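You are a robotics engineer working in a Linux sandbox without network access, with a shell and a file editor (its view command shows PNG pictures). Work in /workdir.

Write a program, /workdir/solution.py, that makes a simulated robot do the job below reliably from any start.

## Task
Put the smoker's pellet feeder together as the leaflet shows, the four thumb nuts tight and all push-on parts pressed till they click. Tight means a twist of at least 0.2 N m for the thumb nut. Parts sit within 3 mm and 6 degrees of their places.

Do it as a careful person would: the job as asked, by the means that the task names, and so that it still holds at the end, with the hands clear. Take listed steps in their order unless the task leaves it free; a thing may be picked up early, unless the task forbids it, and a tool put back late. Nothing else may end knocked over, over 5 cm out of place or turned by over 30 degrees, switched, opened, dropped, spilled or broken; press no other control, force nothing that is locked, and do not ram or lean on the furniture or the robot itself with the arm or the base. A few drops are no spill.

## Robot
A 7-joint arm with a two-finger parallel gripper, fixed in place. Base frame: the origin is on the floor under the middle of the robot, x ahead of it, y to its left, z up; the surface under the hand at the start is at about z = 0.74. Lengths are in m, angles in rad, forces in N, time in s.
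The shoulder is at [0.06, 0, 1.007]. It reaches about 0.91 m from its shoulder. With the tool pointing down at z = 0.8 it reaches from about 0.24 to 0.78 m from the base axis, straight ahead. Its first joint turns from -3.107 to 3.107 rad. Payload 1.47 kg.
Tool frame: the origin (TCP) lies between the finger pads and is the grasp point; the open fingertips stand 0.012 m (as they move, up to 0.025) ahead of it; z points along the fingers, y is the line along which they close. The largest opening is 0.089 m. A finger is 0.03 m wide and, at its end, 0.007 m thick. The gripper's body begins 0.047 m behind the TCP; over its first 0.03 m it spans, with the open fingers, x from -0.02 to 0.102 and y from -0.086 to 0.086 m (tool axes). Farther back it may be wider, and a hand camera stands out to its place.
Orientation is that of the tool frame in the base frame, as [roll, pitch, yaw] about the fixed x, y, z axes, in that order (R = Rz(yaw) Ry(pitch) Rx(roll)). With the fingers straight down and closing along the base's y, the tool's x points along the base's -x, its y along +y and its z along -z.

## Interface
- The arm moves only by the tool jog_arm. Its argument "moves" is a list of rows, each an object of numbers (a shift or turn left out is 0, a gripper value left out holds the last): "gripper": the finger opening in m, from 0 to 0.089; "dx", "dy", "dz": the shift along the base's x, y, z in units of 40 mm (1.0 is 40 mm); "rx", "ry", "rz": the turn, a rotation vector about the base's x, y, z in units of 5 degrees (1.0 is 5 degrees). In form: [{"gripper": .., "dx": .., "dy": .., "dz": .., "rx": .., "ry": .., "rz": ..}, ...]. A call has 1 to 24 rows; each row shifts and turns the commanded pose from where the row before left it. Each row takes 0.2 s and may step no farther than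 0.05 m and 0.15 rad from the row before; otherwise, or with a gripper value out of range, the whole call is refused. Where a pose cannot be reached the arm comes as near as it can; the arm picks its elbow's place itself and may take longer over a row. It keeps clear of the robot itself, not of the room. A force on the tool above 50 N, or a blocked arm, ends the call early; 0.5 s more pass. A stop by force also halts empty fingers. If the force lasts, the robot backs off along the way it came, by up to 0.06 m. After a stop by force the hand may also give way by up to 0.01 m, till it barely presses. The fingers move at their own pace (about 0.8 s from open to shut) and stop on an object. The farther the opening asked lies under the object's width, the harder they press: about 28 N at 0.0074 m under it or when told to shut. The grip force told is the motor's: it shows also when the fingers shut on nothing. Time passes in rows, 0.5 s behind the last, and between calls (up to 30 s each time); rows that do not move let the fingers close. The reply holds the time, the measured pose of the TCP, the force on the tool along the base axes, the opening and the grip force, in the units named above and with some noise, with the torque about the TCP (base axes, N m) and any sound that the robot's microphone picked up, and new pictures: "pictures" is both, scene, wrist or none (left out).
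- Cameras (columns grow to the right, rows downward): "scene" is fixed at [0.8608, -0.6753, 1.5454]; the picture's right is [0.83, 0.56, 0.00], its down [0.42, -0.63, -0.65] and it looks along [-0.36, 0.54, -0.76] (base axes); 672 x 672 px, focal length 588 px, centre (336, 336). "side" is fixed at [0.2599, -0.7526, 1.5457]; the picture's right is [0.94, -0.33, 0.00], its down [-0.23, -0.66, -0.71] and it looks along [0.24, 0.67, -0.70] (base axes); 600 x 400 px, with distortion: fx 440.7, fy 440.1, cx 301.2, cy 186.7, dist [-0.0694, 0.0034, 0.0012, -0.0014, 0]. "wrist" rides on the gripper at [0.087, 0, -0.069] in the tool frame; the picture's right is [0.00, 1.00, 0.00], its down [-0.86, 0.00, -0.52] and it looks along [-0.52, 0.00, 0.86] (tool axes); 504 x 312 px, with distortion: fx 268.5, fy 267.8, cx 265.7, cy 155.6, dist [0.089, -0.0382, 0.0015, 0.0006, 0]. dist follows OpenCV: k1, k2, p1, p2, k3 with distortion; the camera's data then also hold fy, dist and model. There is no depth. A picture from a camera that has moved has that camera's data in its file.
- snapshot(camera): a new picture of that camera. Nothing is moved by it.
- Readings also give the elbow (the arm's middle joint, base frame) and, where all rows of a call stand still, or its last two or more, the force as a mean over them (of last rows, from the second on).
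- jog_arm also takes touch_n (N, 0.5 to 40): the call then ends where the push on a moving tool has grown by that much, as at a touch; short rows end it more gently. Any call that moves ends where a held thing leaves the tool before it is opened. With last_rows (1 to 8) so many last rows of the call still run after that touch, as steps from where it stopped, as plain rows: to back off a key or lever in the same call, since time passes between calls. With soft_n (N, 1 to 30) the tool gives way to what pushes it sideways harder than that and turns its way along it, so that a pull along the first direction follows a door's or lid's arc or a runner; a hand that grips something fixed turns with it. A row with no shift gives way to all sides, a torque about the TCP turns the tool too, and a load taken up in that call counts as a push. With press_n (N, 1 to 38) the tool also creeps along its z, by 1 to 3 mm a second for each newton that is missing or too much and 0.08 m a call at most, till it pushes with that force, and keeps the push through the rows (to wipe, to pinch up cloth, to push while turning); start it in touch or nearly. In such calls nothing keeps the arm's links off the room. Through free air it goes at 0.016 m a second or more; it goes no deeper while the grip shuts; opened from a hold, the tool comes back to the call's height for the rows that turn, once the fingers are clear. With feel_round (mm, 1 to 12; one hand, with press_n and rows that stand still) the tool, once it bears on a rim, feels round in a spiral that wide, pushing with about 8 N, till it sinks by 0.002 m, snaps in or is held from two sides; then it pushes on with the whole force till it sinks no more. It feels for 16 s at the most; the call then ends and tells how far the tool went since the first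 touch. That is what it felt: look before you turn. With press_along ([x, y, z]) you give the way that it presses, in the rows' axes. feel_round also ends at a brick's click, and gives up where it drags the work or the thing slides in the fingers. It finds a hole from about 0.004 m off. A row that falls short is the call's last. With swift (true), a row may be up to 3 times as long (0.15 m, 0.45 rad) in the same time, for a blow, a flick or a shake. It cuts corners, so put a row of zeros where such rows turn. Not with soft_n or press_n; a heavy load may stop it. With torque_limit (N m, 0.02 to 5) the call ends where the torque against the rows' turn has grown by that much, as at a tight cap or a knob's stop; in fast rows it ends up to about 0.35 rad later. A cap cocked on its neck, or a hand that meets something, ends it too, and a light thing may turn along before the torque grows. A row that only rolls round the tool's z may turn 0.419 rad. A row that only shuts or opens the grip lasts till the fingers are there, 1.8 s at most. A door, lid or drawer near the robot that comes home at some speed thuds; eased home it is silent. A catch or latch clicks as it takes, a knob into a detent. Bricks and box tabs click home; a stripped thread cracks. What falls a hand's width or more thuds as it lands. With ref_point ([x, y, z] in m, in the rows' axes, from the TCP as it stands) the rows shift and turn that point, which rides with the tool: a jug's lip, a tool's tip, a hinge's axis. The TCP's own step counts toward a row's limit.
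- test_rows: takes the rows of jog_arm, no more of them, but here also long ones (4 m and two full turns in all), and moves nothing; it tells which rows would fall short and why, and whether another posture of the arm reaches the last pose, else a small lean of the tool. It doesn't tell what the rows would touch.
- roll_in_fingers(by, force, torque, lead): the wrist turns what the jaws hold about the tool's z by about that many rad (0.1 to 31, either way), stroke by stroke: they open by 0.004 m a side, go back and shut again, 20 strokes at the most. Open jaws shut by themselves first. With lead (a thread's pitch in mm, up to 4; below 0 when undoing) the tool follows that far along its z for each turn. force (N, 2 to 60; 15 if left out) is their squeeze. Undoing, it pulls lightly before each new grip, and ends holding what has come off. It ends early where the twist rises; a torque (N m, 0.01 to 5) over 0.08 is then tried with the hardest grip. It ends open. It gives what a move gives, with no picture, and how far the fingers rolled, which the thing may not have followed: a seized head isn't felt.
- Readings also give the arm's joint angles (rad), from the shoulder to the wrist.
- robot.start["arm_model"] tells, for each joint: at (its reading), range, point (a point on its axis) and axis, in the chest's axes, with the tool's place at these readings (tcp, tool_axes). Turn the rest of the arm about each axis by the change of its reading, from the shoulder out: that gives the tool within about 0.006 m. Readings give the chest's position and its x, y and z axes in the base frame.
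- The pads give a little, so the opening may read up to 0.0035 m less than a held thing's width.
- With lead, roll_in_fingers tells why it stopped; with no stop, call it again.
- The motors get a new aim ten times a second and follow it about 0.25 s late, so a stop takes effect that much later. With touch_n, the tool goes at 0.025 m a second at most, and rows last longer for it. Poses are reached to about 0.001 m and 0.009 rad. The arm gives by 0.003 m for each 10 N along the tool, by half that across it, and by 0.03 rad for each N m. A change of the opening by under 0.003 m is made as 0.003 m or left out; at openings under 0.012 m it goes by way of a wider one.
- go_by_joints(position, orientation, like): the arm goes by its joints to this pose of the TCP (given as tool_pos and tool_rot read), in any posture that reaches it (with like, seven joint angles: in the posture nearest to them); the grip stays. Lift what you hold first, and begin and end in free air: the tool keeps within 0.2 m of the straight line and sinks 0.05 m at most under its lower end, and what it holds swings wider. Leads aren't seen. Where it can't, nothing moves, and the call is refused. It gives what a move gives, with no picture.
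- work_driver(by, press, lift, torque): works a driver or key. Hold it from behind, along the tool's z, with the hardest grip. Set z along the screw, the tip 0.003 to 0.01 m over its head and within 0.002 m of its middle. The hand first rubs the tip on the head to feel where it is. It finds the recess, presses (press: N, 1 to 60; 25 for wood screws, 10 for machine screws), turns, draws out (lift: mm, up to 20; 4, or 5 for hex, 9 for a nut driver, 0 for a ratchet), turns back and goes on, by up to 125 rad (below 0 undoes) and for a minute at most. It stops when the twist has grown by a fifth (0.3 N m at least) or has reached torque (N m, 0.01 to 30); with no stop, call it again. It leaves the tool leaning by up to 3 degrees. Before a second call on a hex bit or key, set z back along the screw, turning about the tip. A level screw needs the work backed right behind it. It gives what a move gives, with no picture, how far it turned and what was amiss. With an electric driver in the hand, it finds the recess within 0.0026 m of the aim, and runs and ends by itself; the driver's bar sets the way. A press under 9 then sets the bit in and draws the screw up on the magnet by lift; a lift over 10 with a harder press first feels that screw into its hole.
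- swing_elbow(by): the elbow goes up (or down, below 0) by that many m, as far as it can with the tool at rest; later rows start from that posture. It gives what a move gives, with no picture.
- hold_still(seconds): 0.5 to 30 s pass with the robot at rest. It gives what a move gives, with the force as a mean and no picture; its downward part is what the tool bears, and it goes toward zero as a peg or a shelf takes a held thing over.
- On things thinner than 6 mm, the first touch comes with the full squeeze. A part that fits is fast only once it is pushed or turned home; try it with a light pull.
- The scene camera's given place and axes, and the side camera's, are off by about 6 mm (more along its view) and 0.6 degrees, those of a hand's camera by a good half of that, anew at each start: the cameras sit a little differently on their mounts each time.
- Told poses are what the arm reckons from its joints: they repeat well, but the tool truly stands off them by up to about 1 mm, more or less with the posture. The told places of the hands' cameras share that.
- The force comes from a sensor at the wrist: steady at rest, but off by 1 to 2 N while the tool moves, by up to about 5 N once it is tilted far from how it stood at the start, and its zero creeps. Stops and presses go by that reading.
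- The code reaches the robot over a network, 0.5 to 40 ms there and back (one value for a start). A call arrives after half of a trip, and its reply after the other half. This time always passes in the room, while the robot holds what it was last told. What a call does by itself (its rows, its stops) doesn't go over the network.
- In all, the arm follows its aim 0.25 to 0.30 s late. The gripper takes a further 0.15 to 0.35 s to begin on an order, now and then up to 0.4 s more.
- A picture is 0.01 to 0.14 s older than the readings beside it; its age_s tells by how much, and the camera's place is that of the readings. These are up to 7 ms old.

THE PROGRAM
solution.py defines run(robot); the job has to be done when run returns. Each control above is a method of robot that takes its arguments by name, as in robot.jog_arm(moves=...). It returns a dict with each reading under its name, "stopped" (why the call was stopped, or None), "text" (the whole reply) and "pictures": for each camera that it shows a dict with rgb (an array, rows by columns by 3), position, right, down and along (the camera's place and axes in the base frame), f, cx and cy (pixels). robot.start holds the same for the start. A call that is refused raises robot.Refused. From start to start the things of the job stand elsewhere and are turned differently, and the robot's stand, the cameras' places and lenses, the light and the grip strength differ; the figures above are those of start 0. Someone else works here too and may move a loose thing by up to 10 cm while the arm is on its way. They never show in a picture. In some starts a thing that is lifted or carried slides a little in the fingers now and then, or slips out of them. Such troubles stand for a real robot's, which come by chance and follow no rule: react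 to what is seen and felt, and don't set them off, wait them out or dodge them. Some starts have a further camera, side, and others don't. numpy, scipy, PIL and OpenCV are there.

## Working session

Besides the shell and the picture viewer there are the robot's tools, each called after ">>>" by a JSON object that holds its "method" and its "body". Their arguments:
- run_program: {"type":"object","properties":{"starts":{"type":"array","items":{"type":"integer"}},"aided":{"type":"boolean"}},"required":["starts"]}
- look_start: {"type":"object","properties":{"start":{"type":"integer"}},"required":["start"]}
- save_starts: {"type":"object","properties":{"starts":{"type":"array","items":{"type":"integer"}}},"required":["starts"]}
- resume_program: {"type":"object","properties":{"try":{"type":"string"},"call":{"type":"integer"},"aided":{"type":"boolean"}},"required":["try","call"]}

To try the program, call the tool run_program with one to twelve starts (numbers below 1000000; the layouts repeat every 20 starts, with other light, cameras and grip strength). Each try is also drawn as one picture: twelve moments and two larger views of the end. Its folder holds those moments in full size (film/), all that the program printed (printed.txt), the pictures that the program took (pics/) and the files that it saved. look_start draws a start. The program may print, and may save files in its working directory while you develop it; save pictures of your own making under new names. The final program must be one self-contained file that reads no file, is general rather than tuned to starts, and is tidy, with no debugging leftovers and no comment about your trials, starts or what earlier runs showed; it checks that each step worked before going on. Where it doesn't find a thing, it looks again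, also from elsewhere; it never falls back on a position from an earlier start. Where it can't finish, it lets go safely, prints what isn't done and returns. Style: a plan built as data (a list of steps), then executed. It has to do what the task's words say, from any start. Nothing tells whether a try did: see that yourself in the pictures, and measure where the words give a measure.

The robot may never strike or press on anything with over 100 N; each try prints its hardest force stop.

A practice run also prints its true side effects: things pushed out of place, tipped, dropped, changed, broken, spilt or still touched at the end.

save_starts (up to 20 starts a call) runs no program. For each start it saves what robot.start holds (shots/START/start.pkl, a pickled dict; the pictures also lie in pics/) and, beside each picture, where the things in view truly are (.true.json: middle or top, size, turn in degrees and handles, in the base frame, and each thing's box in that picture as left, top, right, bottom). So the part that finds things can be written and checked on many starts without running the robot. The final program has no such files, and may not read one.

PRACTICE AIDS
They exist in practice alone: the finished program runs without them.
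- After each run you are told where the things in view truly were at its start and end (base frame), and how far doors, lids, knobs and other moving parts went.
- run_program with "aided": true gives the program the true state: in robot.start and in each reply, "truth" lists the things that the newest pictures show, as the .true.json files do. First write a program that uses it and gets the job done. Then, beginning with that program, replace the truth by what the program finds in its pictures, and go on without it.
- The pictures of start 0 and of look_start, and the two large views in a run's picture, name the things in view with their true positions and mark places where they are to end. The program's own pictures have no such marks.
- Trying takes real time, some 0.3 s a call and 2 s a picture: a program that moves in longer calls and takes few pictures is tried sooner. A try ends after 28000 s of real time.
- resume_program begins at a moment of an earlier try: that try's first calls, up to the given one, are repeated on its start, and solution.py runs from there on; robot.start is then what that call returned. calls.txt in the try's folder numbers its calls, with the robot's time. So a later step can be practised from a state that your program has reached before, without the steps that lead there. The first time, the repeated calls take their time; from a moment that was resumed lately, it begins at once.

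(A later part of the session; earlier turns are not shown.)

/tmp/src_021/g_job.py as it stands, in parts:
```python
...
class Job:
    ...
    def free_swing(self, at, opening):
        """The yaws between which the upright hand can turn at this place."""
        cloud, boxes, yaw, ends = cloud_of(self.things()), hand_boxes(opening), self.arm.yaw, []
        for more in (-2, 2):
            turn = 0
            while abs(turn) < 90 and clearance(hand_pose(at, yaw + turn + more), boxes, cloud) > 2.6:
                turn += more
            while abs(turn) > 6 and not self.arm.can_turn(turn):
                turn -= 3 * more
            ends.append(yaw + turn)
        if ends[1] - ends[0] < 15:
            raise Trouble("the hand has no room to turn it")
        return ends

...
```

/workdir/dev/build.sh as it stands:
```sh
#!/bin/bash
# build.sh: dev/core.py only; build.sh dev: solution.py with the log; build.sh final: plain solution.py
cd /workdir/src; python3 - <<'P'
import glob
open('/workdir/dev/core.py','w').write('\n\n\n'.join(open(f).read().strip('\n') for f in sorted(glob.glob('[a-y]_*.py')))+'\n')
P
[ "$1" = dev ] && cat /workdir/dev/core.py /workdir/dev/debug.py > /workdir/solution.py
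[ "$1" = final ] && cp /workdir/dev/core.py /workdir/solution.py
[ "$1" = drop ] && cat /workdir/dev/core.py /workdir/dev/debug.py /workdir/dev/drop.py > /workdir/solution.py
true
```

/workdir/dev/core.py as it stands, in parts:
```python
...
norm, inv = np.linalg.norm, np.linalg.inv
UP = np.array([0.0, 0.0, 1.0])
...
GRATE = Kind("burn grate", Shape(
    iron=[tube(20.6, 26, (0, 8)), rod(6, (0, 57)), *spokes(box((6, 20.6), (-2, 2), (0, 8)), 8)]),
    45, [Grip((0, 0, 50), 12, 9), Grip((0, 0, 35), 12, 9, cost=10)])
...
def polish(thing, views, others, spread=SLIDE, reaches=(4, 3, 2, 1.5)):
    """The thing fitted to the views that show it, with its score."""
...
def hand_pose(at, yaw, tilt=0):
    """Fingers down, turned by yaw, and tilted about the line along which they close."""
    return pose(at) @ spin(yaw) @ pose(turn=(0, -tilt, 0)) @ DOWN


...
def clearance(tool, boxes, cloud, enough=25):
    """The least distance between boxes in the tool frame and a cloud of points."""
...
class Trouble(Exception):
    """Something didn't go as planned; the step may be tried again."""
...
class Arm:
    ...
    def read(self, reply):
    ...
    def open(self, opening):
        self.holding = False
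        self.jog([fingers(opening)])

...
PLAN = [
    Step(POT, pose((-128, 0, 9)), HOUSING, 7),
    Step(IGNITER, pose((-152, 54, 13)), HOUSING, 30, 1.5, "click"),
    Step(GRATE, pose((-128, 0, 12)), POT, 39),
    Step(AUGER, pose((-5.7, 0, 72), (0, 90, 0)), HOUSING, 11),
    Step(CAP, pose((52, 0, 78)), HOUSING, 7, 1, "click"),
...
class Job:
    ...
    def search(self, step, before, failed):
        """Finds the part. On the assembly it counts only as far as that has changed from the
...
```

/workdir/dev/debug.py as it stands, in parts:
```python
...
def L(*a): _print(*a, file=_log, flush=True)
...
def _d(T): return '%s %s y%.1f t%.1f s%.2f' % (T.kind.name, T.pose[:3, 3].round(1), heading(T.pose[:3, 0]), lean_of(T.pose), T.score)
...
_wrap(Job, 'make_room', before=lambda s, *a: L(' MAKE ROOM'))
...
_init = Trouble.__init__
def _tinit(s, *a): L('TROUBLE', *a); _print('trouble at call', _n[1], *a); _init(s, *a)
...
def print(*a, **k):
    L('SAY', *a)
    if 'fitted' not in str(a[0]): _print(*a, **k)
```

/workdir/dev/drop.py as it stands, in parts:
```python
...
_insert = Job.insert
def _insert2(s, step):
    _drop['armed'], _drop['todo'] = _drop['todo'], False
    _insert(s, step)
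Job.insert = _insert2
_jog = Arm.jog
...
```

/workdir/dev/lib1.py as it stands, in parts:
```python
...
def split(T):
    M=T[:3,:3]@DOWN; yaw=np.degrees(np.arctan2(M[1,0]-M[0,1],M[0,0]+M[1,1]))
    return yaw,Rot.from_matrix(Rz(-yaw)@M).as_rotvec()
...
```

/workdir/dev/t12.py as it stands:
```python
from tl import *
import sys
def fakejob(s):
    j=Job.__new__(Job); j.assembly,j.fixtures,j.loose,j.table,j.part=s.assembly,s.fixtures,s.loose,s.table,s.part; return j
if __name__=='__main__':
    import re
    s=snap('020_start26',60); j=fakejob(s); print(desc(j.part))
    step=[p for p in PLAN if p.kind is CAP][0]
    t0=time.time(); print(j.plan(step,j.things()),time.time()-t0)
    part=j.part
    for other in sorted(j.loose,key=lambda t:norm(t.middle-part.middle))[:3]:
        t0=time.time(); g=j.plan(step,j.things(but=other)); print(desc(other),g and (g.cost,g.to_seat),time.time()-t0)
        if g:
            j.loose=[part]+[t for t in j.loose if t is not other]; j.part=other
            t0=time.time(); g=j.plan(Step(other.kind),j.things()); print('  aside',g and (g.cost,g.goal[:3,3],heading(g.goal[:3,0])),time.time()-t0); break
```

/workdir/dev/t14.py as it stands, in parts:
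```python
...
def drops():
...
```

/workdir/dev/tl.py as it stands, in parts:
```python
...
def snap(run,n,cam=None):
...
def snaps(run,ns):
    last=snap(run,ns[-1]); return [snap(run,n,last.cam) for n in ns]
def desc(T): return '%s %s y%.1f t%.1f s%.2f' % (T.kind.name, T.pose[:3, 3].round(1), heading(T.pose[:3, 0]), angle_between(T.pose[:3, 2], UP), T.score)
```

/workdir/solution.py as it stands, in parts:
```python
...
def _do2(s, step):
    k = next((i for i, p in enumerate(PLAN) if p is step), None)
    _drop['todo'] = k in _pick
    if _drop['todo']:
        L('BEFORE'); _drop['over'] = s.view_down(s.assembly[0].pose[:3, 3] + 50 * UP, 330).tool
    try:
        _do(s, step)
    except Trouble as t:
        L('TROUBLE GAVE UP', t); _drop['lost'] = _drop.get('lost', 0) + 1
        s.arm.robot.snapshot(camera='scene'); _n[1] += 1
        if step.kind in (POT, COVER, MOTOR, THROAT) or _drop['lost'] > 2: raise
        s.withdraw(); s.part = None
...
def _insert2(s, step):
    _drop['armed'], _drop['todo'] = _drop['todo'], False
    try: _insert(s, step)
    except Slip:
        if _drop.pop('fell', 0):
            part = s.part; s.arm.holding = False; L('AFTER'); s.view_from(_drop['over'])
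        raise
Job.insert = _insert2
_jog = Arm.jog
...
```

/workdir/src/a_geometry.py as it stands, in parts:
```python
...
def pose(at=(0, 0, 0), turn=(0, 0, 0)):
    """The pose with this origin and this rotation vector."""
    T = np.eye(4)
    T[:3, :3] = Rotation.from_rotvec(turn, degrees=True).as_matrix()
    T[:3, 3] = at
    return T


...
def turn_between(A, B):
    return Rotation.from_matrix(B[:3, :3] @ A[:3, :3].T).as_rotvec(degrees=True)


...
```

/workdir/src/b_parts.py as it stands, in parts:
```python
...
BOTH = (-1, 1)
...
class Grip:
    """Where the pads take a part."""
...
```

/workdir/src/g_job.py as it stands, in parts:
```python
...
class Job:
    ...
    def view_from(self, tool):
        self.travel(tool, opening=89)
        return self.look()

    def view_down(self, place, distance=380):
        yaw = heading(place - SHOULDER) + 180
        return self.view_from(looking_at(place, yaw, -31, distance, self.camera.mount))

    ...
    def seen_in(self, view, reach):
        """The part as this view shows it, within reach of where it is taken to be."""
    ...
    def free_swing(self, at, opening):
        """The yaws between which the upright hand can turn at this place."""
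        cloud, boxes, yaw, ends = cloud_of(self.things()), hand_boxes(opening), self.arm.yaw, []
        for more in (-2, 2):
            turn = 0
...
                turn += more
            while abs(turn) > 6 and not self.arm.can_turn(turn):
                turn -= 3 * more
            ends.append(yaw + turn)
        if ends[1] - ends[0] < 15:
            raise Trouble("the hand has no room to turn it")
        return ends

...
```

```bash
cd /workdir; python3 - <<'P'
def sub(f,a,b,n=1):
    s=open(f).read(); assert s.count(a)>=1,(f,a); open(f,'w').write(s.replace(a,b,n))
sub('src/b_parts.py',' *[Grip((52 * s, 0, 18), 45, 6, 90, cost=60) for s in BOTH],\n','\n')
sub('src/g_job.py','''            while abs(turn) < 90 and clearance(hand_pose(at, yaw + turn + more), boxes, cloud) > 2.6:
''','''            while (abs(turn) < 90
                   and clearance(hand_pose(at, yaw + turn + more), boxes, cloud) > 2.6):
''')
sub('dev/drop.py','''    if _drop['todo']:
        L('BEFORE'); _drop['over'] = s.view_down(s.assembly[0].pose[:3, 3] + 50 * UP, 330).tool
''','')
sub('dev/drop.py','''    try: _insert(s, step)
    except Slip:
        if _drop.pop('fell', 0):
            part = s.part; s.arm.holding = False; L('AFTER'); s.view_from(_drop['over'])
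        raise
''','''    _insert(s, step)
''')
sub('dev/debug.py','''_init = Trouble.__init__''','''_identify = identify
def identify(g, *a):
    t0 = _tm.process_time(); r = _identify(g, *a); L(' IDENT', _d(g), '=>', _d(r), 'foot %.0f cpu %.0f' % (r.foot, _tm.process_time() - t0)); return r
_init = Trouble.__init__''')
P
dev/build.sh; grep -n "COVER = " -A8 src/b_parts.py; cat dev/dr dev/sm
cat > dev/t21.py <<'E'
# offline: told_from_twins on the normal approach views of the auger
from t12 import *
for d in sorted(glob.glob('/workdir/runs/020_start*')+glob.glob('/workdir/runs/021_start*')):
    run=d.split('/')[-1]; L=open(d+'/log.txt').read().split('\n'); on=False; out=[]
    for k,l in enumerate(L):
        if l.startswith('STEP'): on='auger' in l
        if on and l.startswith('  look') and L[k+1].startswith(' seen'):
            s=snap(run,int(l.split()[1])); j=fakejob(s); p=j.part
            if p is None: continue
            a=polish(p,[s.view],s.things); b=j.seen_in(s.view,15)
            tr=[np.array(t['centre'])*1e3 for t in s.d['truth'] if t['name']=='auger']
            e=lambda t: norm((t.pose[:3,3]-tr[0])[:2]) if tr else -1
            out.append('%s:%.2f/%.0f>%.2f/%.0f,%.0f'%(l.split()[1],a.score,e(a),b.score,e(b),norm(turn_between(a.pose,b.pose))))
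    print(run,' '.join(out[:6]),flush=True)
E
dev/r t21.py
```

```text
86:COVER = Kind("trough cover", Shape(grain=4, red=[
87-    bar([(-47, 0), (-47, 2), (-22.3, 2), (-22.3, 26.5), (22.3, 26.5), (22.3, 2), (47, 2), (47, 0),
88-         (20.3, 0), (20.3, 24.5), (-20.3, 24.5), (-20.3, 0)], (-58, 58)),
89-    tube(16.3, 20, (26.5, 37.5), (32, 0)),
90-    *[lathe([(3.8, 2.1), (0, 2.1)], (-40, 36 * s)) for s in BOTH]]),
91-    360, [Grip((0, 0, 17), 45, 9, 90),
92-          *[Grip((32, 0, 35), 40, 7.5, a, cost=15 + abs(a) / 3) for a in (0, -15, 15)]])
93-NUT = Kind("thumb nut", Shape(
94-    grain=2, brass=[lathe([(0, 0), (7, 0), (7, 27), (13, 27), (13, 37.3), (0, 37.3)])]),
#!/usr/bin/env python3
# dr RUN [step word] : the steps with a drop, in brief
import sys,re,glob
for d in sorted(glob.glob('/workdir/runs/%s*'%sys.argv[1]),key=lambda d:int(d.split('start')[1])):
    if 'start' in sys.argv[1] and not d.endswith(sys.argv[1]): continue
    L=open(d+'/log.txt').read().split('\n'); steps=[]
    for i,l in enumerate(L):
        if l.startswith('STEP'): steps.append([])
        if steps: steps[-1].append((i+1,l))
    for s in steps:
        T=[l for _,l in s if l.startswith('TROUBLE')]
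        if not T: continue
        name=s[0][1][5:].split(' cpu')[0]
        if len(sys.argv)>2:
            if sys.argv[2] not in name: continue
            print('==',d.split('/')[-1],name); look=''
            for i,l in s:
                l=re.sub(r'  +',' ',l).replace('[ ','[').replace(name+' ','')
                if l.startswith(' look'): look='v'+l.split()[1]+(' '+l.split('truth')[1].replace('.','') if 'truth' in l else '')
                if re.match(r'TROUBLE|DROP| SEARCH| approach| took| PUT| SLIDE| MAKE| confirmed| unwind',l) and 'slipped' not in l: print(' L%d'%i,l.split(' hold')[0].replace('TROUBLE','!')[:90],look if re.match(' SEARCH| took|TROUBLE',l) else '')
        else:
            k=next((j for j,(_,l) in enumerate(s) if l.startswith(' SEARCH')),None)
            f=re.sub(r'  +',' ',s[k][1].split(name)[1]) if k else '-'
            a=next((j for j,(_,l) in enumerate(s) if l.startswith('AFTER')),None)
            tr=next((l.split('truth')[1] for _,l in s[a:] if 'truth' in l),'') if a else ''
            print(d.split('start')[1],name.split()[-1],'L%d'%s[0][0],'drop' if a else '    ','OK ' if not any('GAVE' in t for t in T) else 'BAD',len(T)-2*bool(a),re.sub(r'  +',' ',tr).replace('.',''),'|',f)
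#!/bin/bash
# sm RUNPREFIX : one summary line per start
for d in /workdir/runs/$1_start*; do python3 - $d <<'P'
import sys,re
d=sys.argv[1]; L=open(d+'/log.txt').read().split('\n'); out=[]; step=''; g=[]
for i,l in enumerate(L):
    if l.startswith('STEP'): step=l.split(' cpu')[0].split()[-1]
    m=re.search(r' g(\d+) ',l)
    if m and int(m.group(1))>5: g.append(int(m.group(1)))
    if l.startswith(' TWIST'): out.append('T'+l.split()[1][1:])
    if l.startswith(' SLIDE'): out.append('\n    %s L%d%s'%(step,i+1,re.sub(' +',' ',l)))
    if l.startswith('TROUBLE'): out.append('\n    %s L%d %s'%(step,i+1,l[8:]))
    if 'feel_round' in l: out.append('FR:%s L%d'%(step,i+1))
    m=re.search(r"'heard': (.*?)[,}]",l)
    if m: out.append(step+':'+re.sub(r"[\[\]'\"]",'',m.group(1)).split()[-1]+('(top)' if re.search(r' w0\.| w-0',l) else ''))
print(d.split('_')[-1],'g',sorted(g)[len(g)//2] if g else 0,' '.join(out))
P
done
020_start12 
020_start13 
020_start14 
020_start15 
020_start16 
020_start17 
020_start18 
020_start19 
020_start24 
020_start26 
020_start27 
020_start28 
021_start0 57:0.73/0>0.73/0,0 58:0.71/0>0.71/0,0 63:0.55/1>0.70/4,180 64:0.69/4>0.71/1,90 65:0.67/4>0.70/1,60 69:0.48/1>0.76/1,90
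021_start1 42:0.55/21>0.66/1,0 43:0.50/21>0.64/1,0 52:0.72/0>0.72/0,0 53:0.71/0>0.71/0,0 57:0.77/1>0.77/1,0
021_start13 
021_start14 112:0.74/1>0.74/1,0 113:0.72/1>0.72/1,0 117:0.79/0>0.79/0,0
021_start16 35:0.73/0>0.73/0,0 36:0.71/0>0.71/0,0 41:0.70/5>0.70/5,0 42:0.67/5>0.67/5,0 51:0.70/5>0.70/5,0 52:0.67/5>0.67/5,0
021_start2 132:0.67/0>0.67/0,0 133:0.65/0>0.65/0,0 142:0.68/1>0.68/1,0 143:0.67/0>0.67/0,0 152:0.69/0>0.69/0,0 153:0.67/1>0.67/1,0
021_start26 50:0.74/0>0.74/0,0 51:0.70/0>0.70/0,0 55:0.80/0>0.80/0,0
021_start27 35:0.74/1>0.74/1,0 36:0.71/1>0.71/1,0
021_start3 196:0.74/1>0.74/1,0 197:0.72/1>0.72/1,0 201:0.76/1>0.76/1,0
021_start5 83:0.73/0>0.73/0,0 84:0.71/0>0.71/0,0 89:0.78/1>0.78/1,0
021_start8 35:0.57/2>0.70/3,0 36:0.70/3>0.70/3,0 41:0.58/4>0.69/3,60 42:0.59/5>0.69/2,180 43:0.58/5>0.68/2,180 50:0.56/4>0.67/3,60
021_start9 101:0.74/1>0.74/1,0 102:0.72/1>0.72/1,0 107:0.49/7>0.76/2,174 108:0.77/4>0.79/2,30 109:0.78/4>0.78/4,0 113:0.75/4>0.75/4,0
```

```bash
cd /workdir; sed -i "s/a=next((j for j,(_,l) in enumerate(s) if l.startswith('AFTER')),None)/a=next((j for j,(_,l) in enumerate(s) if l.startswith('DROP')),None)/" dev/dr; dev/build.sh drop; python3 -m pyflakes dev/core.py 2>&1 | head; python3 -c "
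import ast;ast.parse(open('solution.py').read())"; cp -r src /tmp/src_022; du -sh runs; df -h /workdir | tail -1
cat > dev/t22.py <<'E'
# dry run of search with a fake arm: catches coding errors
from t12 import *
from t14 import drops
run,name,b,a=[d for d in drops() if d[0]=='021_start9' and 'grate' in d[1]][0]
S=snaps(run,[b,a,a+1,a+2,a+3,a+4,a+5]); s=S[1]; j=fakejob(s); j.camera=s.cam; it=iter([x.view for x in S[1:]]*5)
j.view_from=lambda tool: next(it)
t0=time.time(); j.search(next(p for p in PLAN if p.kind is GRATE),S[0].view,[j.part.middle]); print(desc(j.part),time.time()-t0)
E
dev/r t22.py
```

```text
python3.13: No module named pyflakes
4.6G	runs
/dev/vda        252G  6.1G   76G   8% /
burn grate [421.2 321.3 767.5] y28.9 t112.3 s0.63 16.09125804901123
```

>>> {"method": "run_program", "body": {"starts": [40,41,42,43,44,45,46,47,48,49,50,51], "aided": true}}

```text
start 40: the program ran to its end; ended at 2471 s after 1117 calls; force stops 0; side effects: none; picture: runs/022_start40/film.png
truly, at the start (base frame, m): fire pot middle [0.485, 0.23, 0.761], turned -118.0 degrees; burn grate middle [0.488, 0.314, 0.769], turned -87.0 degrees; auger middle [0.707, 0.037, 0.769], turned -105.0 degrees; trough cover middle [0.716, 0.233, 0.759], turned -97.0 degrees; feed throat middle [0.568, 0.419, 0.766], turned -64.0 degrees; finger guard middle [0.589, 0.28, 0.757], turned -79.0 degrees; gear motor middle [0.7, -0.241, 0.803], turned -94.0 degrees; igniter middle [0.559, -0.394, 0.779], turned -94.0 degrees; bearing cap middle [0.717, -0.14, 0.749], turned -103.0 degrees; coupling clip middle [0.374, -0.221, 0.75], turned -127.0 degrees; cooling fan middle [0.541, -0.253, 0.75], turned -89.0 degrees; fan cowl middle [0.751, -0.387, 0.756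], turned -104.0 degrees; thumb nut middle [0.436, -0.355, 0.771], turned -94.0 degrees; thumb nut middle [0.432, -0.415, 0.771], turned -94.0 degrees; thumb nut middle [0.496, -0.359, 0.771], turned -94.0 degrees; thumb nut middle [0.492, -0.419, 0.771], turned -94.0 degrees
truly, at the end (base frame, m): fire pot middle [0.57, 0.128, 0.77], turned -66.0 degrees; burn grate middle [0.571, 0.128, 0.781], turned -90.0 degrees; auger middle [0.57, 0.005, 0.812], turned -90.0 degrees; trough cover middle [0.57, 0.018, 0.827], turned -90.0 degrees; feed throat middle [0.571, -0.013, 0.861], turned -111.0 degrees; finger guard middle [0.571, -0.013, 0.888], turned -90.0 degrees; gear motor middle [0.57, -0.118, 0.812], turned -90.0 degrees; igniter middle [0.624, 0.152, 0.78], turned -39.0 degrees; bearing cap middle [0.571, -0.052, 0.827], turned -89.0 degrees; coupling clip middle [0.57, -0.08, 0.814], turned -90.0 degrees; cooling fan middle [0.57, -0.127, 0.872], turned -29.0 degrees; fan cowl middle [0.57, -0.127, 0.873], turned -90.0 degrees; thumb nut middle [0.628, -0.128, 0.778], turned -41.0 degrees; thumb nut middle [0.534, 0.058, 0.836], turned -41.0 degrees; thumb nut middle [0.512, -0.128, 0.778], turned -104.0 degrees; thumb nut middle [0.606, 0.058, 0.836], turned 92.0 degrees
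trouble at call 47 it slipped out of the fingers
trouble at call 204 it slipped out of the fingers
trouble at call 249 it didn't click
trouble at call 289 it didn't click
trouble at call 343 it didn't click
trouble at call 379 it didn't click
trouble at call 414 it didn't click
trouble at call 449 it didn't click
trouble at call 506 it didn't click
trouble at call 556 it didn't click
trouble at call 605 it didn't click
trouble at call 671 it slipped out of the fingers
trouble at call 753 it slipped out of the fingers
trouble at call 865 it slipped out of the fingers
trouble at call 973 it slipped out of the fingers
trouble at call 1033 it slipped out of the fingers

start 41: the program ran to its end; ended at 2249 s after 1006 calls; force stops 0; side effects: none; picture: runs/022_start41/film.png
truly, at the start (base frame, m): fire pot middle [0.547, 0.231, 0.761], turned -86.0 degrees; burn grate middle [0.447, 0.268, 0.769], turned -97.0 degrees; auger middle [0.719, -0.012, 0.769], turned -90.0 degrees; trough cover middle [0.705, 0.271, 0.759], turned -96.0 degrees; feed throat middle [0.811, 0.36, 0.766], turned -79.0 degrees; finger guard middle [0.583, 0.343, 0.757], turned -101.0 degrees; gear motor middle [0.7, -0.237, 0.803], turned -87.0 degrees; igniter middle [0.62, -0.359, 0.779], turned -89.0 degrees; bearing cap middle [0.712, -0.165, 0.749], turned -92.0 degrees; coupling clip middle [0.452, -0.197, 0.75], turned -78.0 degrees; cooling fan middle [0.439, -0.128, 0.75], turned -51.0 degrees; fan cowl middle [0.831, -0.308, 0.756], turned -57.0 degrees; thumb nut middle [0.495, -0.332, 0.771], turned -89.0 degrees; thumb nut middle [0.496, -0.392, 0.771], turned -89.0 degrees; thumb nut middle [0.555, -0.33, 0.771], turned -89.0 degrees; thumb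 nut middle [0.556, -0.39, 0.771], turned -89.0 degrees
truly, at the end (base frame, m): fire pot middle [0.571, 0.127, 0.77], turned -66.0 degrees; burn grate middle [0.571, 0.128, 0.781], turned -90.0 degrees; auger middle [0.57, 0.006, 0.812], turned -90.0 degrees; trough cover middle [0.57, 0.017, 0.827], turned -90.0 degrees; feed throat middle [0.57, -0.014, 0.861], turned -26.0 degrees; finger guard middle [0.57, -0.014, 0.888], turned -150.0 degrees; gear motor middle [0.57, -0.119, 0.812], turned -90.0 degrees; igniter middle [0.624, 0.152, 0.78], turned -50.0 degrees; bearing cap middle [0.57, -0.052, 0.827], turned -90.0 degrees; coupling clip middle [0.355, 0.177, 0.751], turned 121.0 degrees; cooling fan middle [0.57, -0.128, 0.872], turned -90.0 degrees; fan cowl middle [0.57, -0.128, 0.873], turned -30.0 degrees; thumb nut middle [0.628, -0.128, 0.778], turned 17.0 degrees; thumb nut middle [0.606, 0.058, 0.836], turned -49.0 degrees; thumb nut middle [0.534, 0.058, 0.836], turned -43.0 degrees; thumb nut middle [0.512, -0.128, 0.778], turned -86.0 degrees
trouble at call 171 it slipped out of the fingers
trouble at call 298 it slipped out of the fingers
trouble at call 440 it slipped out of the fingers
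trouble at call 490 it slipped out of the fingers
trouble at call 503 the hand can't get at it
trouble at call 783 it can't be turned the right way up
trouble at call 798 it slipped out of the fingers
trouble at call 873 it slipped out of the fingers

start 42: the program ran to its end; ended at 1493 s after 759 calls; force stops 0; side effects: none; picture: runs/022_start42/film.png
truly, at the start (base frame, m): fire pot middle [0.492, 0.224, 0.761], turned -81.0 degrees; burn grate middle [0.459, 0.333, 0.769], turned -66.0 degrees; auger middle [0.738, -0.001, 0.769], turned -88.0 degrees; trough cover middle [0.704, 0.253, 0.759], turned -93.0 degrees; feed throat middle [0.679, 0.434, 0.766], turned -102.0 degrees; finger guard middle [0.602, 0.291, 0.757], turned -85.0 degrees; gear motor middle [0.697, -0.253, 0.803], turned -88.0 degrees; igniter middle [0.513, -0.411, 0.779], turned -118.0 degrees; bearing cap middle [0.688, -0.126, 0.749], turned -91.0 degrees; coupling clip middle [0.404, -0.14, 0.75], turned -106.0 degrees; cooling fan middle [0.508, -0.218, 0.75], turned -75.0 degrees; fan cowl middle [0.843, -0.315, 0.756], turned -92.0 degrees; thumb nut middle [0.417, -0.325, 0.771], turned -118.0 degrees; thumb nut middle [0.388, -0.378, 0.771], turned -118.0 degrees; thumb nut middle [0.47, -0.354, 0.771], turned -118.0 degrees; thumb nut middle [0.441, -0.407, 0.771], turned -118.0 degrees
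truly, at the end (base frame, m): fire pot middle [0.571, 0.128, 0.77], turned -13.0 degrees; burn grate middle [0.571, 0.128, 0.781], turned -90.0 degrees; auger middle [0.57, 0.005, 0.812], turned -90.0 degrees; trough cover middle [0.571, 0.017, 0.827], turned -90.0 degrees; feed throat middle [0.571, -0.014, 0.861], turned -39.0 degrees; finger guard middle [0.571, -0.014, 0.888], turned -90.0 degrees; gear motor middle [0.57, -0.118, 0.812], turned -90.0 degrees; igniter middle [0.624, 0.152, 0.78], turned -61.0 degrees; bearing cap middle [0.57, -0.052, 0.827], turned -90.0 degrees; coupling clip middle [0.57, -0.081, 0.814], turned -90.0 degrees; cooling fan middle [0.57, -0.128, 0.872], turned -88.0 degrees; fan cowl middle [0.57, -0.128, 0.873], turned -90.0 degrees; thumb nut middle [0.628, -0.128, 0.778], turned -89.0 degrees; thumb nut middle [0.512, -0.128, 0.778], turned -164.0 degrees; thumb nut middle [0.534, 0.058, 0.836], turned -82.0 degrees; thumb nut middle [0.606, 0.058, 0.836], turned -76.0 degrees
trouble at call 46 it slipped out of the fingers
trouble at call 154 it slipped out of the fingers
trouble at call 277 it slipped out of the fingers
trouble at call 449 it slipped out of the fingers
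trouble at call 563 it slipped out of the fingers
trouble at call 722 it slipped out of the fingers

start 43: the program ran to its end; ended at 2925 s after 1050 calls; force stops 0; side effects: none; picture: runs/022_start43/film.png
truly, at the start (base frame, m): fire pot middle [0.509, 0.258, 0.761], turned -61.0 degrees; burn grate middle [0.444, 0.373, 0.769], turned -84.0 degrees; auger middle [0.684, -0.02, 0.769], turned -91.0 degrees; trough cover middle [0.717, 0.167, 0.759], turned -82.0 degrees; feed throat middle [0.778, 0.375, 0.766], turned -78.0 degrees; finger guard middle [0.604, 0.226, 0.757], turned -62.0 degrees; gear motor middle [0.709, -0.248, 0.803], turned -91.0 degrees; igniter middle [0.6, -0.424, 0.779], turned -107.0 degrees; bearing cap middle [0.748, -0.047, 0.749], turned -81.0 degrees; coupling clip middle [0.447, -0.15, 0.75], turned -93.0 degrees; cooling fan middle [0.529, -0.242, 0.75], turned -101.0 degrees; fan cowl middle [0.845, -0.266, 0.756], turned -105.0 degrees; thumb nut middle [0.489, -0.359, 0.771], turned -107.0 degrees; thumb nut middle [0.472, -0.417, 0.771], turned -107.0 degrees; thumb nut middle [0.546, -0.376, 0.771], turned -107.0 degrees; thumb nut middle [0.529, -0.434, 0.771], turned -107.0 degrees
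truly, at the end (base frame, m): fire pot middle [0.57, 0.127, 0.77], turned -20.0 degrees; burn grate middle [0.571, 0.127, 0.781], turned -135.0 degrees; auger middle [0.57, 0.006, 0.812], turned -90.0 degrees; trough cover middle [0.57, 0.018, 0.827], turned -90.0 degrees; feed throat middle [0.57, -0.014, 0.861], turned -114.0 degrees; finger guard middle [0.571, -0.014, 0.888], turned -90.0 degrees; gear motor middle [0.57, -0.118, 0.812], turned -90.0 degrees; igniter middle [0.624, 0.152, 0.78], turned -47.0 degrees; bearing cap middle [0.57, -0.052, 0.827], turned -90.0 degrees; coupling clip middle [0.523, -0.106, 0.764], turned -68.0 degrees; cooling fan middle [0.57, -0.128, 0.872], turned -90.0 degrees; fan cowl middle [0.853, -0.239, 0.756], turned -107.0 degrees; thumb nut middle [0.534, 0.058, 0.836], turned -61.0 degrees; thumb nut middle [0.512, -0.128, 0.778], turned -83.0 degrees; thumb nut middle [0.606, 0.058, 0.836], turned -55.0 degrees; thumb nut middle [0.628, -0.128, 0.778], turned -80.0 degrees
trouble at call 139 it slipped out of the fingers
trouble at call 255 it slipped out of the fingers
trouble at call 306 it slipped out of the fingers
trouble at call 362 it slipped out of the fingers
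trouble at call 412 it slipped out of the fingers
trouble at call 425 the hand can't get at it
trouble at call 449 the hand can't get at it
trouble at call 478 the hand can't get at it
trouble at call 505 the hand can't get at it
trouble at call 530 the hand can't get at it
trouble at call 559 the hand can't get at it
trouble at call 632 it isn't to be seen
trouble at call 728 it isn't to be seen
trouble at call 804 it isn't to be seen
trouble at call 843 it slipped out of the fingers
trouble at call 857 the hand can't get at it
trouble at call 870 the hand can't get at it
trouble at call 899 the hand can't get at it
trouble at call 913 the hand can't get at it
trouble at call 926 the hand can't get at it
trouble at call 941 the hand can't get at it
trouble at call 973 the hand can't get at it
trouble at call 986 the hand can't get at it
trouble at call 1000 the hand can't get at it

start 44: the program ran to its end; ended at 1415 s after 731 calls; force stops 0; side effects: none; picture: runs/022_start44/film.png
truly, at the start (base frame, m): fire pot middle [0.497, 0.262, 0.761], turned -130.0 degrees; burn grate middle [0.433, 0.371, 0.769], turned -115.0 degrees; auger middle [0.758, 0.05, 0.769], turned -88.0 degrees; trough cover middle [0.778, 0.263, 0.759], turned -98.0 degrees; feed throat middle [0.594, 0.419, 0.766], turned -68.0 degrees; finger guard middle [0.63, 0.323, 0.757], turned -105.0 degrees; gear motor middle [0.682, -0.239, 0.803], turned -82.0 degrees; igniter middle [0.613, -0.384, 0.779], turned -88.0 degrees; bearing cap middle [0.716, -0.108, 0.749], turned -88.0 degrees; coupling clip middle [0.402, -0.2, 0.75], turned -59.0 degrees; cooling fan middle [0.555, -0.253, 0.75], turned -113.0 degrees; fan cowl middle [0.721, -0.387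, 0.756], turned -118.0 degrees; thumb nut middle [0.487, -0.357, 0.771], turned -88.0 degrees; thumb nut middle [0.489, -0.417, 0.771], turned -88.0 degrees; thumb nut middle [0.547, -0.355, 0.771], turned -88.0 degrees; thumb nut middle [0.549, -0.415, 0.771], turned -88.0 degrees
truly, at the end (base frame, m): fire pot middle [0.57, 0.127, 0.77], turned -152.0 degrees; burn grate middle [0.572, 0.127, 0.781], turned -90.0 degrees; auger middle [0.57, 0.005, 0.812], turned -90.0 degrees; trough cover middle [0.57, 0.018, 0.827], turned -90.0 degrees; feed throat middle [0.57, -0.014, 0.861], turned -103.0 degrees; finger guard middle [0.569, -0.014, 0.888], turned -150.0 degrees; gear motor middle [0.57, -0.118, 0.812], turned -90.0 degrees; igniter middle [0.624, 0.152, 0.78], turned 70.0 degrees; bearing cap middle [0.57, -0.052, 0.827], turned -90.0 degrees; coupling clip middle [0.57, -0.081, 0.814], turned -90.0 degrees; cooling fan middle [0.57, -0.128, 0.872], turned -89.0 degrees; fan cowl middle [0.57, -0.128, 0.873], turned -90.0 degrees; thumb nut middle [0.512, -0.128, 0.778], turned -116.0 degrees; thumb nut middle [0.606, 0.058, 0.836], turned -25.0 degrees; thumb nut middle [0.628, -0.128, 0.778], turned -121.0 degrees; thumb nut middle [0.534, 0.058, 0.836], turned -48.0 degrees
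trouble at call 26 a move was refused: it found no way there; nothing moved
trouble at call 55 it slipped out of the fingers
trouble at call 103 it slipped out of the fingers
trouble at call 116 the hand can't get at it
trouble at call 193 it slipped out of the fingers
trouble at call 428 it slipped out of the fingers
trouble at call 481 it slipped out of the fingers
trouble at call 614 it slipped out of the fingers
trouble at call 640 a move was refused: it found no way there; nothing moved

start 45: the program ran to its end; ended at 1919 s after 917 calls; force stops 0; side effects: none; picture: runs/022_start45/film.png
truly, at the start (base frame, m): fire pot middle [0.413, 0.147, 0.761], turned -68.0 degrees; burn grate middle [0.446, 0.255, 0.769], turned -113.0 degrees; auger middle [0.705, 0.06, 0.769], turned -85.0 degrees; trough cover middle [0.731, 0.271, 0.759], turned -99.0 degrees; feed throat middle [0.6, 0.408, 0.766], turned -107.0 degrees; finger guard middle [0.574, 0.227, 0.757], turned -83.0 degrees; gear motor middle [0.698, -0.255, 0.803], turned -88.0 degrees; igniter middle [0.569, -0.393, 0.779], turned -89.0 degrees; bearing cap middle [0.74, -0.089, 0.749], turned -58.0 degrees; coupling clip middle [0.454, -0.245, 0.75], turned -54.0 degrees; cooling fan middle [0.583, -0.256, 0.75], turned -100.0 degrees; fan cowl middle [0.704, -0.385, 0.756], turned -71.0 degrees; thumb nut middle [0.443, -0.364, 0.771], turned -89.0 degrees; thumb nut middle [0.444, -0.424, 0.771], turned -89.0 degrees; thumb nut middle [0.503, -0.364, 0.771], turned -89.0 degrees; thumb nut middle [0.504, -0.424, 0.771], turned -89.0 degrees
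truly, at the end (base frame, m): fire pot middle [0.57, 0.128, 0.77], turned -73.0 degrees; burn grate middle [0.57, 0.128, 0.781], turned 180.0 degrees; auger middle [0.57, 0.005, 0.812], turned -90.0 degrees; trough cover middle [0.57, 0.018, 0.827], turned -90.0 degrees; feed throat middle [0.57, -0.015, 0.861], turned -85.0 degrees; finger guard middle [0.57, -0.015, 0.888], turned -90.0 degrees; gear motor middle [0.57, -0.118, 0.812], turned -90.0 degrees; igniter middle [0.661, 0.043, 0.748], turned -11.0 degrees; bearing cap middle [0.57, -0.052, 0.827], turned -89.0 degrees; coupling clip middle [0.57, -0.08, 0.814], turned -90.0 degrees; cooling fan middle [0.57, -0.127, 0.872], turned -88.0 degrees; fan cowl middle [0.57, -0.127, 0.873], turned -30.0 degrees; thumb nut middle [0.628, -0.128, 0.778], turned -52.0 degrees; thumb nut middle [0.606, 0.058, 0.836], turned -40.0 degrees; thumb nut middle [0.534, 0.058, 0.836], turned -43.0 degrees; thumb nut middle [0.512, -0.128, 0.778], turned -101.0 degrees
trouble at call 50 it slipped out of the fingers
trouble at call 102 it slipped out of the fingers
trouble at call 116 the hand can't get at it
trouble at call 129 the hand can't get at it
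trouble at call 165 the hand can't get at it
trouble at call 178 the hand can't get at it
trouble at call 194 the hand can't get at it
trouble at call 207 the hand can't get at it
trouble at call 242 the hand can't get at it
trouble at call 263 the hand can't get at it
trouble at call 285 the hand can't get at it
trouble at call 300 it slipped out of the fingers
trouble at call 410 it slipped out of the fingers
trouble at call 423 the hand can't get at it
trouble at call 637 it slipped out of the fingers
trouble at call 828 it slipped out of the fingers

start 46: the program ran to its end; ended at 1402 s after 683 calls; force stops 0; side effects: none; picture: runs/022_start46/film.png
truly, at the start (base frame, m): fire pot middle [0.438, 0.215, 0.761], turned -72.0 degrees; burn grate middle [0.525, 0.377, 0.769], turned -78.0 degrees; auger middle [0.713, -0.001, 0.769], turned -95.0 degrees; trough cover middle [0.701, 0.248, 0.759], turned -92.0 degrees; feed throat middle [0.615, 0.395, 0.766], turned -117.0 degrees; finger guard middle [0.535, 0.227, 0.757], turned -124.0 degrees; gear motor middle [0.675, -0.242, 0.803], turned -92.0 degrees; igniter middle [0.611, -0.395, 0.779], turned -76.0 degrees; bearing cap middle [0.698, -0.14, 0.749], turned -66.0 degrees; coupling clip middle [0.429, -0.131, 0.75], turned -94.0 degrees; cooling fan middle [0.497, -0.275, 0.75], turned -107.0 degrees; fan cowl middle [0.745, -0.352, 0.756], turned -116.0 degrees; thumb nut middle [0.482, -0.396, 0.771], turned -76.0 degrees; thumb nut middle [0.497, -0.454, 0.771], turned -76.0 degrees; thumb nut middle [0.541, -0.381, 0.771], turned -76.0 degrees; thumb nut middle [0.555, -0.44, 0.771], turned -76.0 degrees
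truly, at the end (base frame, m): fire pot middle [0.57, 0.127, 0.77], turned -73.0 degrees; burn grate middle [0.571, 0.127, 0.781], turned -90.0 degrees; auger middle [0.57, 0.006, 0.812], turned -90.0 degrees; trough cover middle [0.571, 0.017, 0.827], turned -90.0 degrees; feed throat middle [0.571, -0.015, 0.861], turned -145.0 degrees; finger guard middle [0.572, -0.015, 0.888], turned -150.0 degrees; gear motor middle [0.57, -0.118, 0.812], turned -91.0 degrees; igniter middle [0.624, 0.152, 0.78], turned -21.0 degrees; bearing cap middle [0.57, -0.052, 0.827], turned -91.0 degrees; coupling clip middle [0.57, -0.081, 0.814], turned -91.0 degrees; cooling fan middle [0.569, -0.128, 0.872], turned -90.0 degrees; fan cowl middle [0.569, -0.128, 0.873], turned -90.0 degrees; thumb nut middle [0.534, 0.058, 0.836], turned -32.0 degrees; thumb nut middle [0.628, -0.128, 0.778], turned -34.0 degrees; thumb nut middle [0.606, 0.058, 0.836], turned -68.0 degrees; thumb nut middle [0.512, -0.128, 0.778], turned -74.0 degrees
trouble at call 146 it slipped out of the fingers
trouble at call 248 it slipped out of the fingers
trouble at call 262 the hand can't get at it
trouble at call 363 it slipped out of the fingers
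trouble at call 412 it slipped out of the fingers
trouble at call 414 it slipped out of the fingers
trouble at call 486 it slipped out of the fingers
trouble at call 614 it slipped out of the fingers

start 47: the program ran to its end; ended at 1555 s after 753 calls; force stops 0; side effects: none; picture: runs/022_start47/film.png
truly, at the start (base frame, m): fire pot middle [0.564, 0.226, 0.761], turned -120.0 degrees; burn grate middle [0.439, 0.295, 0.769], turned -121.0 degrees; auger middle [0.715, 0.067, 0.769], turned -110.0 degrees; trough cover middle [0.698, 0.254, 0.759], turned -80.0 degrees; feed throat middle [0.599, 0.448, 0.766], turned -105.0 degrees; finger guard middle [0.582, 0.36, 0.757], turned -72.0 degrees; gear motor middle [0.706, -0.241, 0.803], turned -81.0 degrees; igniter middle [0.53, -0.439, 0.779], turned -120.0 degrees; bearing cap middle [0.742, -0.153, 0.749], turned -110.0 degrees; coupling clip middle [0.506, -0.218, 0.75], turned -113.0 degrees; cooling fan middle [0.438, -0.22, 0.75], turned -110.0 degrees; fan cowl middle [0.707, -0.384, 0.756], turned -78.0 degrees; thumb nut middle [0.437, -0.351, 0.771], turned -120.0 degrees; thumb nut middle [0.407, -0.403, 0.771], turned -120.0 degrees; thumb nut middle [0.489, -0.381, 0.771], turned -120.0 degrees; thumb nut middle [0.459, -0.433, 0.771], turned -120.0 degrees
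truly, at the end (base frame, m): fire pot middle [0.571, 0.127, 0.77], turned -115.0 degrees; burn grate middle [0.572, 0.127, 0.781], turned -136.0 degrees; auger middle [0.57, 0.005, 0.812], turned -90.0 degrees; trough cover middle [0.571, 0.017, 0.827], turned -90.0 degrees; feed throat middle [0.571, -0.015, 0.861], turned -155.0 degrees; finger guard middle [0.571, -0.015, 0.888], turned -86.0 degrees; gear motor middle [0.569, -0.118, 0.812], turned -90.0 degrees; igniter middle [0.624, 0.152, 0.78], turned -65.0 degrees; bearing cap middle [0.57, -0.052, 0.827], turned -91.0 degrees; coupling clip middle [0.569, -0.081, 0.814], turned 90.0 degrees; cooling fan middle [0.569, -0.128, 0.872], turned -89.0 degrees; fan cowl middle [0.569, -0.128, 0.873], turned -90.0 degrees; thumb nut middle [0.628, -0.128, 0.778], turned -51.0 degrees; thumb nut middle [0.512, -0.128, 0.778], turned 170.0 degrees; thumb nut middle [0.606, 0.058, 0.836], turned -79.0 degrees; thumb nut middle [0.534, 0.058, 0.836], turned -65.0 degrees
trouble at call 48 it slipped out of the fingers
trouble at call 127 it slipped out of the fingers
trouble at call 177 it slipped out of the fingers
trouble at call 230 it slipped out of the fingers
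trouble at call 279 it slipped out of the fingers
trouble at call 353 it slipped out of the fingers
trouble at call 454 it slipped out of the fingers
trouble at call 530 it slipped out of the fingers
trouble at call 666 it slipped out of the fingers

start 48: the program ran to its end; ended at 3340 s after 1043 calls; force stops 0; side effects: none; picture: runs/022_start48/film.png
truly, at the start (base frame, m): fire pot middle [0.462, 0.258, 0.761], turned -58.0 degrees; burn grate middle [0.464, 0.367, 0.769], turned -108.0 degrees; auger middle [0.686, 0.047, 0.769], turned -90.0 degrees; trough cover middle [0.73, 0.219, 0.759], turned -89.0 degrees; feed throat middle [0.733, 0.366, 0.766], turned -103.0 degrees; finger guard middle [0.563, 0.316, 0.757], turned -83.0 degrees; gear motor middle [0.702, -0.249, 0.803], turned -84.0 degrees; igniter middle [0.627, -0.434, 0.779], turned -109.0 degrees; bearing cap middle [0.69, -0.145, 0.749], turned -88.0 degrees; coupling clip middle [0.439, -0.267, 0.75], turned -75.0 degrees; cooling fan middle [0.44, -0.125, 0.75], turned -120.0 degrees; fan cowl middle [0.83, -0.349, 0.756], turned -120.0 degrees; thumb nut middle [0.518, -0.366, 0.771], turned -109.0 degrees; thumb nut middle [0.499, -0.423, 0.771], turned -109.0 degrees; thumb nut middle [0.575, -0.385, 0.771], turned -109.0 degrees; thumb nut middle [0.556, -0.442, 0.771], turned -109.0 degrees
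truly, at the end (base frame, m): fire pot middle [0.571, 0.127, 0.77], turned -21.0 degrees; burn grate middle [0.572, 0.127, 0.781], turned -135.0 degrees; auger middle [0.57, 0.006, 0.812], turned -90.0 degrees; trough cover middle [0.653, 0.165, 0.785], turned -39.0 degrees; feed throat middle [0.733, 0.366, 0.766], turned -103.0 degrees; finger guard middle [0.563, 0.316, 0.757], turned -83.0 degrees; gear motor middle [0.702, -0.249, 0.803], turned -84.0 degrees; igniter middle [0.655, -0.035, 0.748], turned 11.0 degrees; bearing cap middle [0.57, -0.052, 0.827], turned -90.0 degrees; coupling clip middle [0.439, -0.267, 0.75], turned -75.0 degrees; cooling fan middle [0.44, -0.125, 0.75], turned -120.0 degrees; fan cowl middle [0.83, -0.349, 0.756], turned -120.0 degrees; thumb nut middle [0.518, -0.366, 0.771], turned -109.0 degrees; thumb nut middle [0.499, -0.423, 0.771], turned -109.0 degrees; thumb nut middle [0.575, -0.385, 0.771], turned -109.0 degrees; thumb nut middle [0.556, -0.442, 0.771], turned -109.0 degrees
trouble at call 70 it slipped out of the fingers
trouble at call 83 the hand can't get at it
trouble at call 96 the hand can't get at it
trouble at call 133 the hand can't get at it
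trouble at call 146 the hand can't get at it
trouble at call 159 the hand can't get at it
trouble at call 190 the hand can't get at it
trouble at call 228 the hand can't get at it
trouble at call 250 the hand can't get at it
trouble at call 317 the hand can't get at it
trouble at call 408 it slipped out of the fingers
trouble at call 459 the arm doesn't get there
trouble at call 548 it isn't to be seen
trouble at call 603 the fingers didn't close on it rightly
trouble at call 689 it isn't to be seen
trouble at call 720 the arm doesn't get there
trouble at call 750 the fingers didn't close on it rightly
trouble at call 834 it isn't to be seen
trouble at call 932 it isn't to be seen
trouble at call 1042 it isn't to be seen
trough cover: it isn't to be seen
not done: trough cover, thumb nut, thumb nut, gear motor, thumb nut, thumb nut, coupling clip, cooling fan, fan cowl, feed throat, finger guard

start 49: the program ran to its end; ended at 1846 s after 839 calls; force stops 0; side effects: none; picture: runs/022_start49/film.png
truly, at the start (base frame, m): fire pot middle [0.392, 0.137, 0.761], turned -113.0 degrees; burn grate middle [0.521, 0.376, 0.769], turned -97.0 degrees; auger middle [0.72, 0.055, 0.769], turned -110.0 degrees; trough cover middle [0.698, 0.278, 0.759], turned -94.0 degrees; feed throat middle [0.614, 0.394, 0.766], turned -105.0 degrees; finger guard middle [0.549, 0.243, 0.757], turned -127.0 degrees; gear motor middle [0.693, -0.23, 0.803], turned -93.0 degrees; igniter middle [0.567, -0.364, 0.779], turned -79.0 degrees; bearing cap middle [0.72, -0.141, 0.749], turned -74.0 degrees; coupling clip middle [0.38, -0.207, 0.75], turned -61.0 degrees; cooling fan middle [0.452, -0.181, 0.75], turned -71.0 degrees; fan cowl middle [0.705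, -0.418, 0.756], turned -111.0 degrees; thumb nut middle [0.439, -0.359, 0.771], turned -79.0 degrees; thumb nut middle [0.45, -0.418, 0.771], turned -79.0 degrees; thumb nut middle [0.497, -0.347, 0.771], turned -79.0 degrees; thumb nut middle [0.509, -0.406, 0.771], turned -79.0 degrees
truly, at the end (base frame, m): fire pot middle [0.571, 0.128, 0.77], turned -62.0 degrees; burn grate middle [0.572, 0.128, 0.781], turned 0.0 degrees; auger middle [0.57, 0.006, 0.812], turned -90.0 degrees; trough cover middle [0.57, 0.017, 0.827], turned -89.0 degrees; feed throat middle [0.571, -0.014, 0.861], turned -91.0 degrees; finger guard middle [0.571, -0.014, 0.888], turned 151.0 degrees; gear motor middle [0.571, -0.118, 0.812], turned -90.0 degrees; igniter middle [0.624, 0.152, 0.78], turned -38.0 degrees; bearing cap middle [0.57, -0.052, 0.827], turned -90.0 degrees; coupling clip middle [0.571, -0.081, 0.814], turned -90.0 degrees; cooling fan middle [0.571, -0.128, 0.872], turned -30.0 degrees; fan cowl middle [0.571, -0.128, 0.873], turned -150.0 degrees; thumb nut middle [0.628, -0.128, 0.778], turned -50.0 degrees; thumb nut middle [0.512, -0.128, 0.778], turned -146.0 degrees; thumb nut middle [0.534, 0.058, 0.836], turned -34.0 degrees; thumb nut middle [0.606, 0.058, 0.836], turned -50.0 degrees
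trouble at call 48 it isn't where it was
trouble at call 125 it slipped out of the fingers
trouble at call 138 the hand can't get at it
trouble at call 157 the hand can't get at it
trouble at call 283 it slipped out of the fingers
trouble at call 358 it slipped out of the fingers
trouble at call 568 it slipped out of the fingers
trouble at call 646 it slipped out of the fingers
trouble at call 766 it slipped out of the fingers

start 50: the program ran to its end; ended at 2881 s after 1173 calls; force stops 0; side effects: none; picture: runs/022_start50/film.png
truly, at the start (base frame, m): fire pot middle [0.469, 0.242, 0.761], turned -117.0 degrees; burn grate middle [0.403, 0.326, 0.769], turned -84.0 degrees; auger middle [0.698, 0.004, 0.769], turned -97.0 degrees; trough cover middle [0.697, 0.262, 0.759], turned -95.0 degrees; feed throat middle [0.641, 0.4, 0.766], turned -112.0 degrees; finger guard middle [0.583, 0.306, 0.757], turned -93.0 degrees; gear motor middle [0.693, -0.243, 0.803], turned -85.0 degrees; igniter middle [0.634, -0.375, 0.779], turned -65.0 degrees; bearing cap middle [0.727, -0.17, 0.749], turned -82.0 degrees; coupling clip middle [0.41, -0.138, 0.75], turned -79.0 degrees; cooling fan middle [0.523, -0.222, 0.75], turned -60.0 degrees; fan cowl middle [0.743, -0.335, 0.756], turned -80.0 degrees; thumb nut middle [0.508, -0.402, 0.771], turned -65.0 degrees; thumb nut middle [0.533, -0.456, 0.771], turned -65.0 degrees; thumb nut middle [0.562, -0.376, 0.771], turned -65.0 degrees; thumb nut middle [0.588, -0.43, 0.771], turned -65.0 degrees
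truly, at the end (base frame, m): fire pot middle [0.554, -0.071, 0.854], turned -172.0 degrees; burn grate middle [0.554, -0.076, 0.864], turned -151.0 degrees; auger middle [0.57, 0.005, 0.812], turned -90.0 degrees; trough cover middle [0.57, 0.017, 0.827], turned -90.0 degrees; feed throat middle [0.615, 0.017, 0.772], turned 68.0 degrees; finger guard middle [0.571, -0.013, 0.862], turned -150.0 degrees; gear motor middle [0.57, -0.12, 0.813], turned -90.0 degrees; igniter middle [0.624, 0.152, 0.78], turned 146.0 degrees; bearing cap middle [0.57, -0.052, 0.827], turned 90.0 degrees; coupling clip middle [0.57, -0.083, 0.815], turned -90.0 degrees; cooling fan middle [0.57, -0.131, 0.872], turned -30.0 degrees; fan cowl middle [0.57, -0.131, 0.873], turned -150.0 degrees; thumb nut middle [0.606, 0.058, 0.836], turned -25.0 degrees; thumb nut middle [0.534, 0.058, 0.836], turned -21.0 degrees; thumb nut middle [0.512, -0.128, 0.778], turned 168.0 degrees; thumb nut middle [0.628, -0.128, 0.778], turned -40.0 degrees
trouble at call 69 it slipped out of the fingers
trouble at call 207 it slipped out of the fingers
trouble at call 278 it didn't click
trouble at call 312 it didn't click
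trouble at call 366 it didn't click
trouble at call 400 it didn't click
trouble at call 434 it didn't click
trouble at call 467 it didn't click
trouble at call 517 it didn't click
trouble at call 566 it didn't click
trouble at call 654 it slipped out of the fingers
trouble at call 704 it slipped out of the fingers
trouble at call 828 it slipped out of the fingers
trouble at call 852 it slipped out of the fingers
trouble at call 881 a move was refused: it found no way there; nothing moved
trouble at call 981 it slipped out of the fingers
trouble at call 1002 the hand can't get at it
trouble at call 1038 it isn't seen to sit in its seat
trouble at call 1070 the hand can't get at it
trouble at call 1155 it isn't seen to sit in its seat

start 51: the program ran to its end; ended at 1248 s after 616 calls; force stops 0; side effects: none; picture: runs/022_start51/film.png
truly, at the start (base frame, m): fire pot middle [0.435, 0.114, 0.761], turned -120.0 degrees; burn grate middle [0.549, 0.391, 0.769], turned -114.0 degrees; auger middle [0.709, 0.075, 0.769], turned -81.0 degrees; trough cover middle [0.708, 0.281, 0.759], turned -88.0 degrees; feed throat middle [0.737, 0.4, 0.766], turned -97.0 degrees; finger guard middle [0.489, 0.262, 0.757], turned -71.0 degrees; gear motor middle [0.719, -0.24, 0.803], turned -86.0 degrees; igniter middle [0.62, -0.393, 0.779], turned -80.0 degrees; bearing cap middle [0.713, -0.128, 0.749], turned -60.0 degrees; coupling clip middle [0.463, -0.147, 0.75], turned -105.0 degrees; cooling fan middle [0.575, -0.264, 0.75], turned -68.0 degrees; fan cowl middle [0.854, -0.276, 0.756], turned -57.0 degrees; thumb nut middle [0.492, -0.386, 0.771], turned -80.0 degrees; thumb nut middle [0.502, -0.445, 0.771], turned -80.0 degrees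; thumb nut middle [0.551, -0.375, 0.771], turned -80.0 degrees; thumb nut middle [0.561, -0.434, 0.771], turned -80.0 degrees
truly, at the end (base frame, m): fire pot middle [0.57, 0.129, 0.77], turned -66.0 degrees; burn grate middle [0.571, 0.129, 0.781], turned -133.0 degrees; auger middle [0.57, 0.005, 0.812], turned -90.0 degrees; trough cover middle [0.571, 0.018, 0.827], turned -89.0 degrees; feed throat middle [0.571, -0.015, 0.861], turned -127.0 degrees; finger guard middle [0.572, -0.015, 0.888], turned -90.0 degrees; gear motor middle [0.57, -0.118, 0.812], turned -90.0 degrees; igniter middle [0.624, 0.152, 0.78], turned -21.0 degrees; bearing cap middle [0.57, -0.052, 0.827], turned -89.0 degrees; coupling clip middle [0.57, -0.08, 0.814], turned 90.0 degrees; cooling fan middle [0.57, -0.127, 0.872], turned -30.0 degrees; fan cowl middle [0.57, -0.127, 0.873], turned -92.0 degrees; thumb nut middle [0.534, 0.058, 0.836], turned -22.0 degrees; thumb nut middle [0.606, 0.058, 0.836], turned -10.0 degrees; thumb nut middle [0.628, -0.128, 0.778], turned -48.0 degrees; thumb nut middle [0.512, -0.128, 0.778], turned -159.0 degrees
trouble at call 101 it slipped out of the fingers
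trouble at call 196 it slipped out of the fingers
trouble at call 266 it slipped out of the fingers
trouble at call 386 it slipped out of the fingers
trouble at call 439 it slipped out of the fingers
trouble at call 492 it slipped out of the fingers
```

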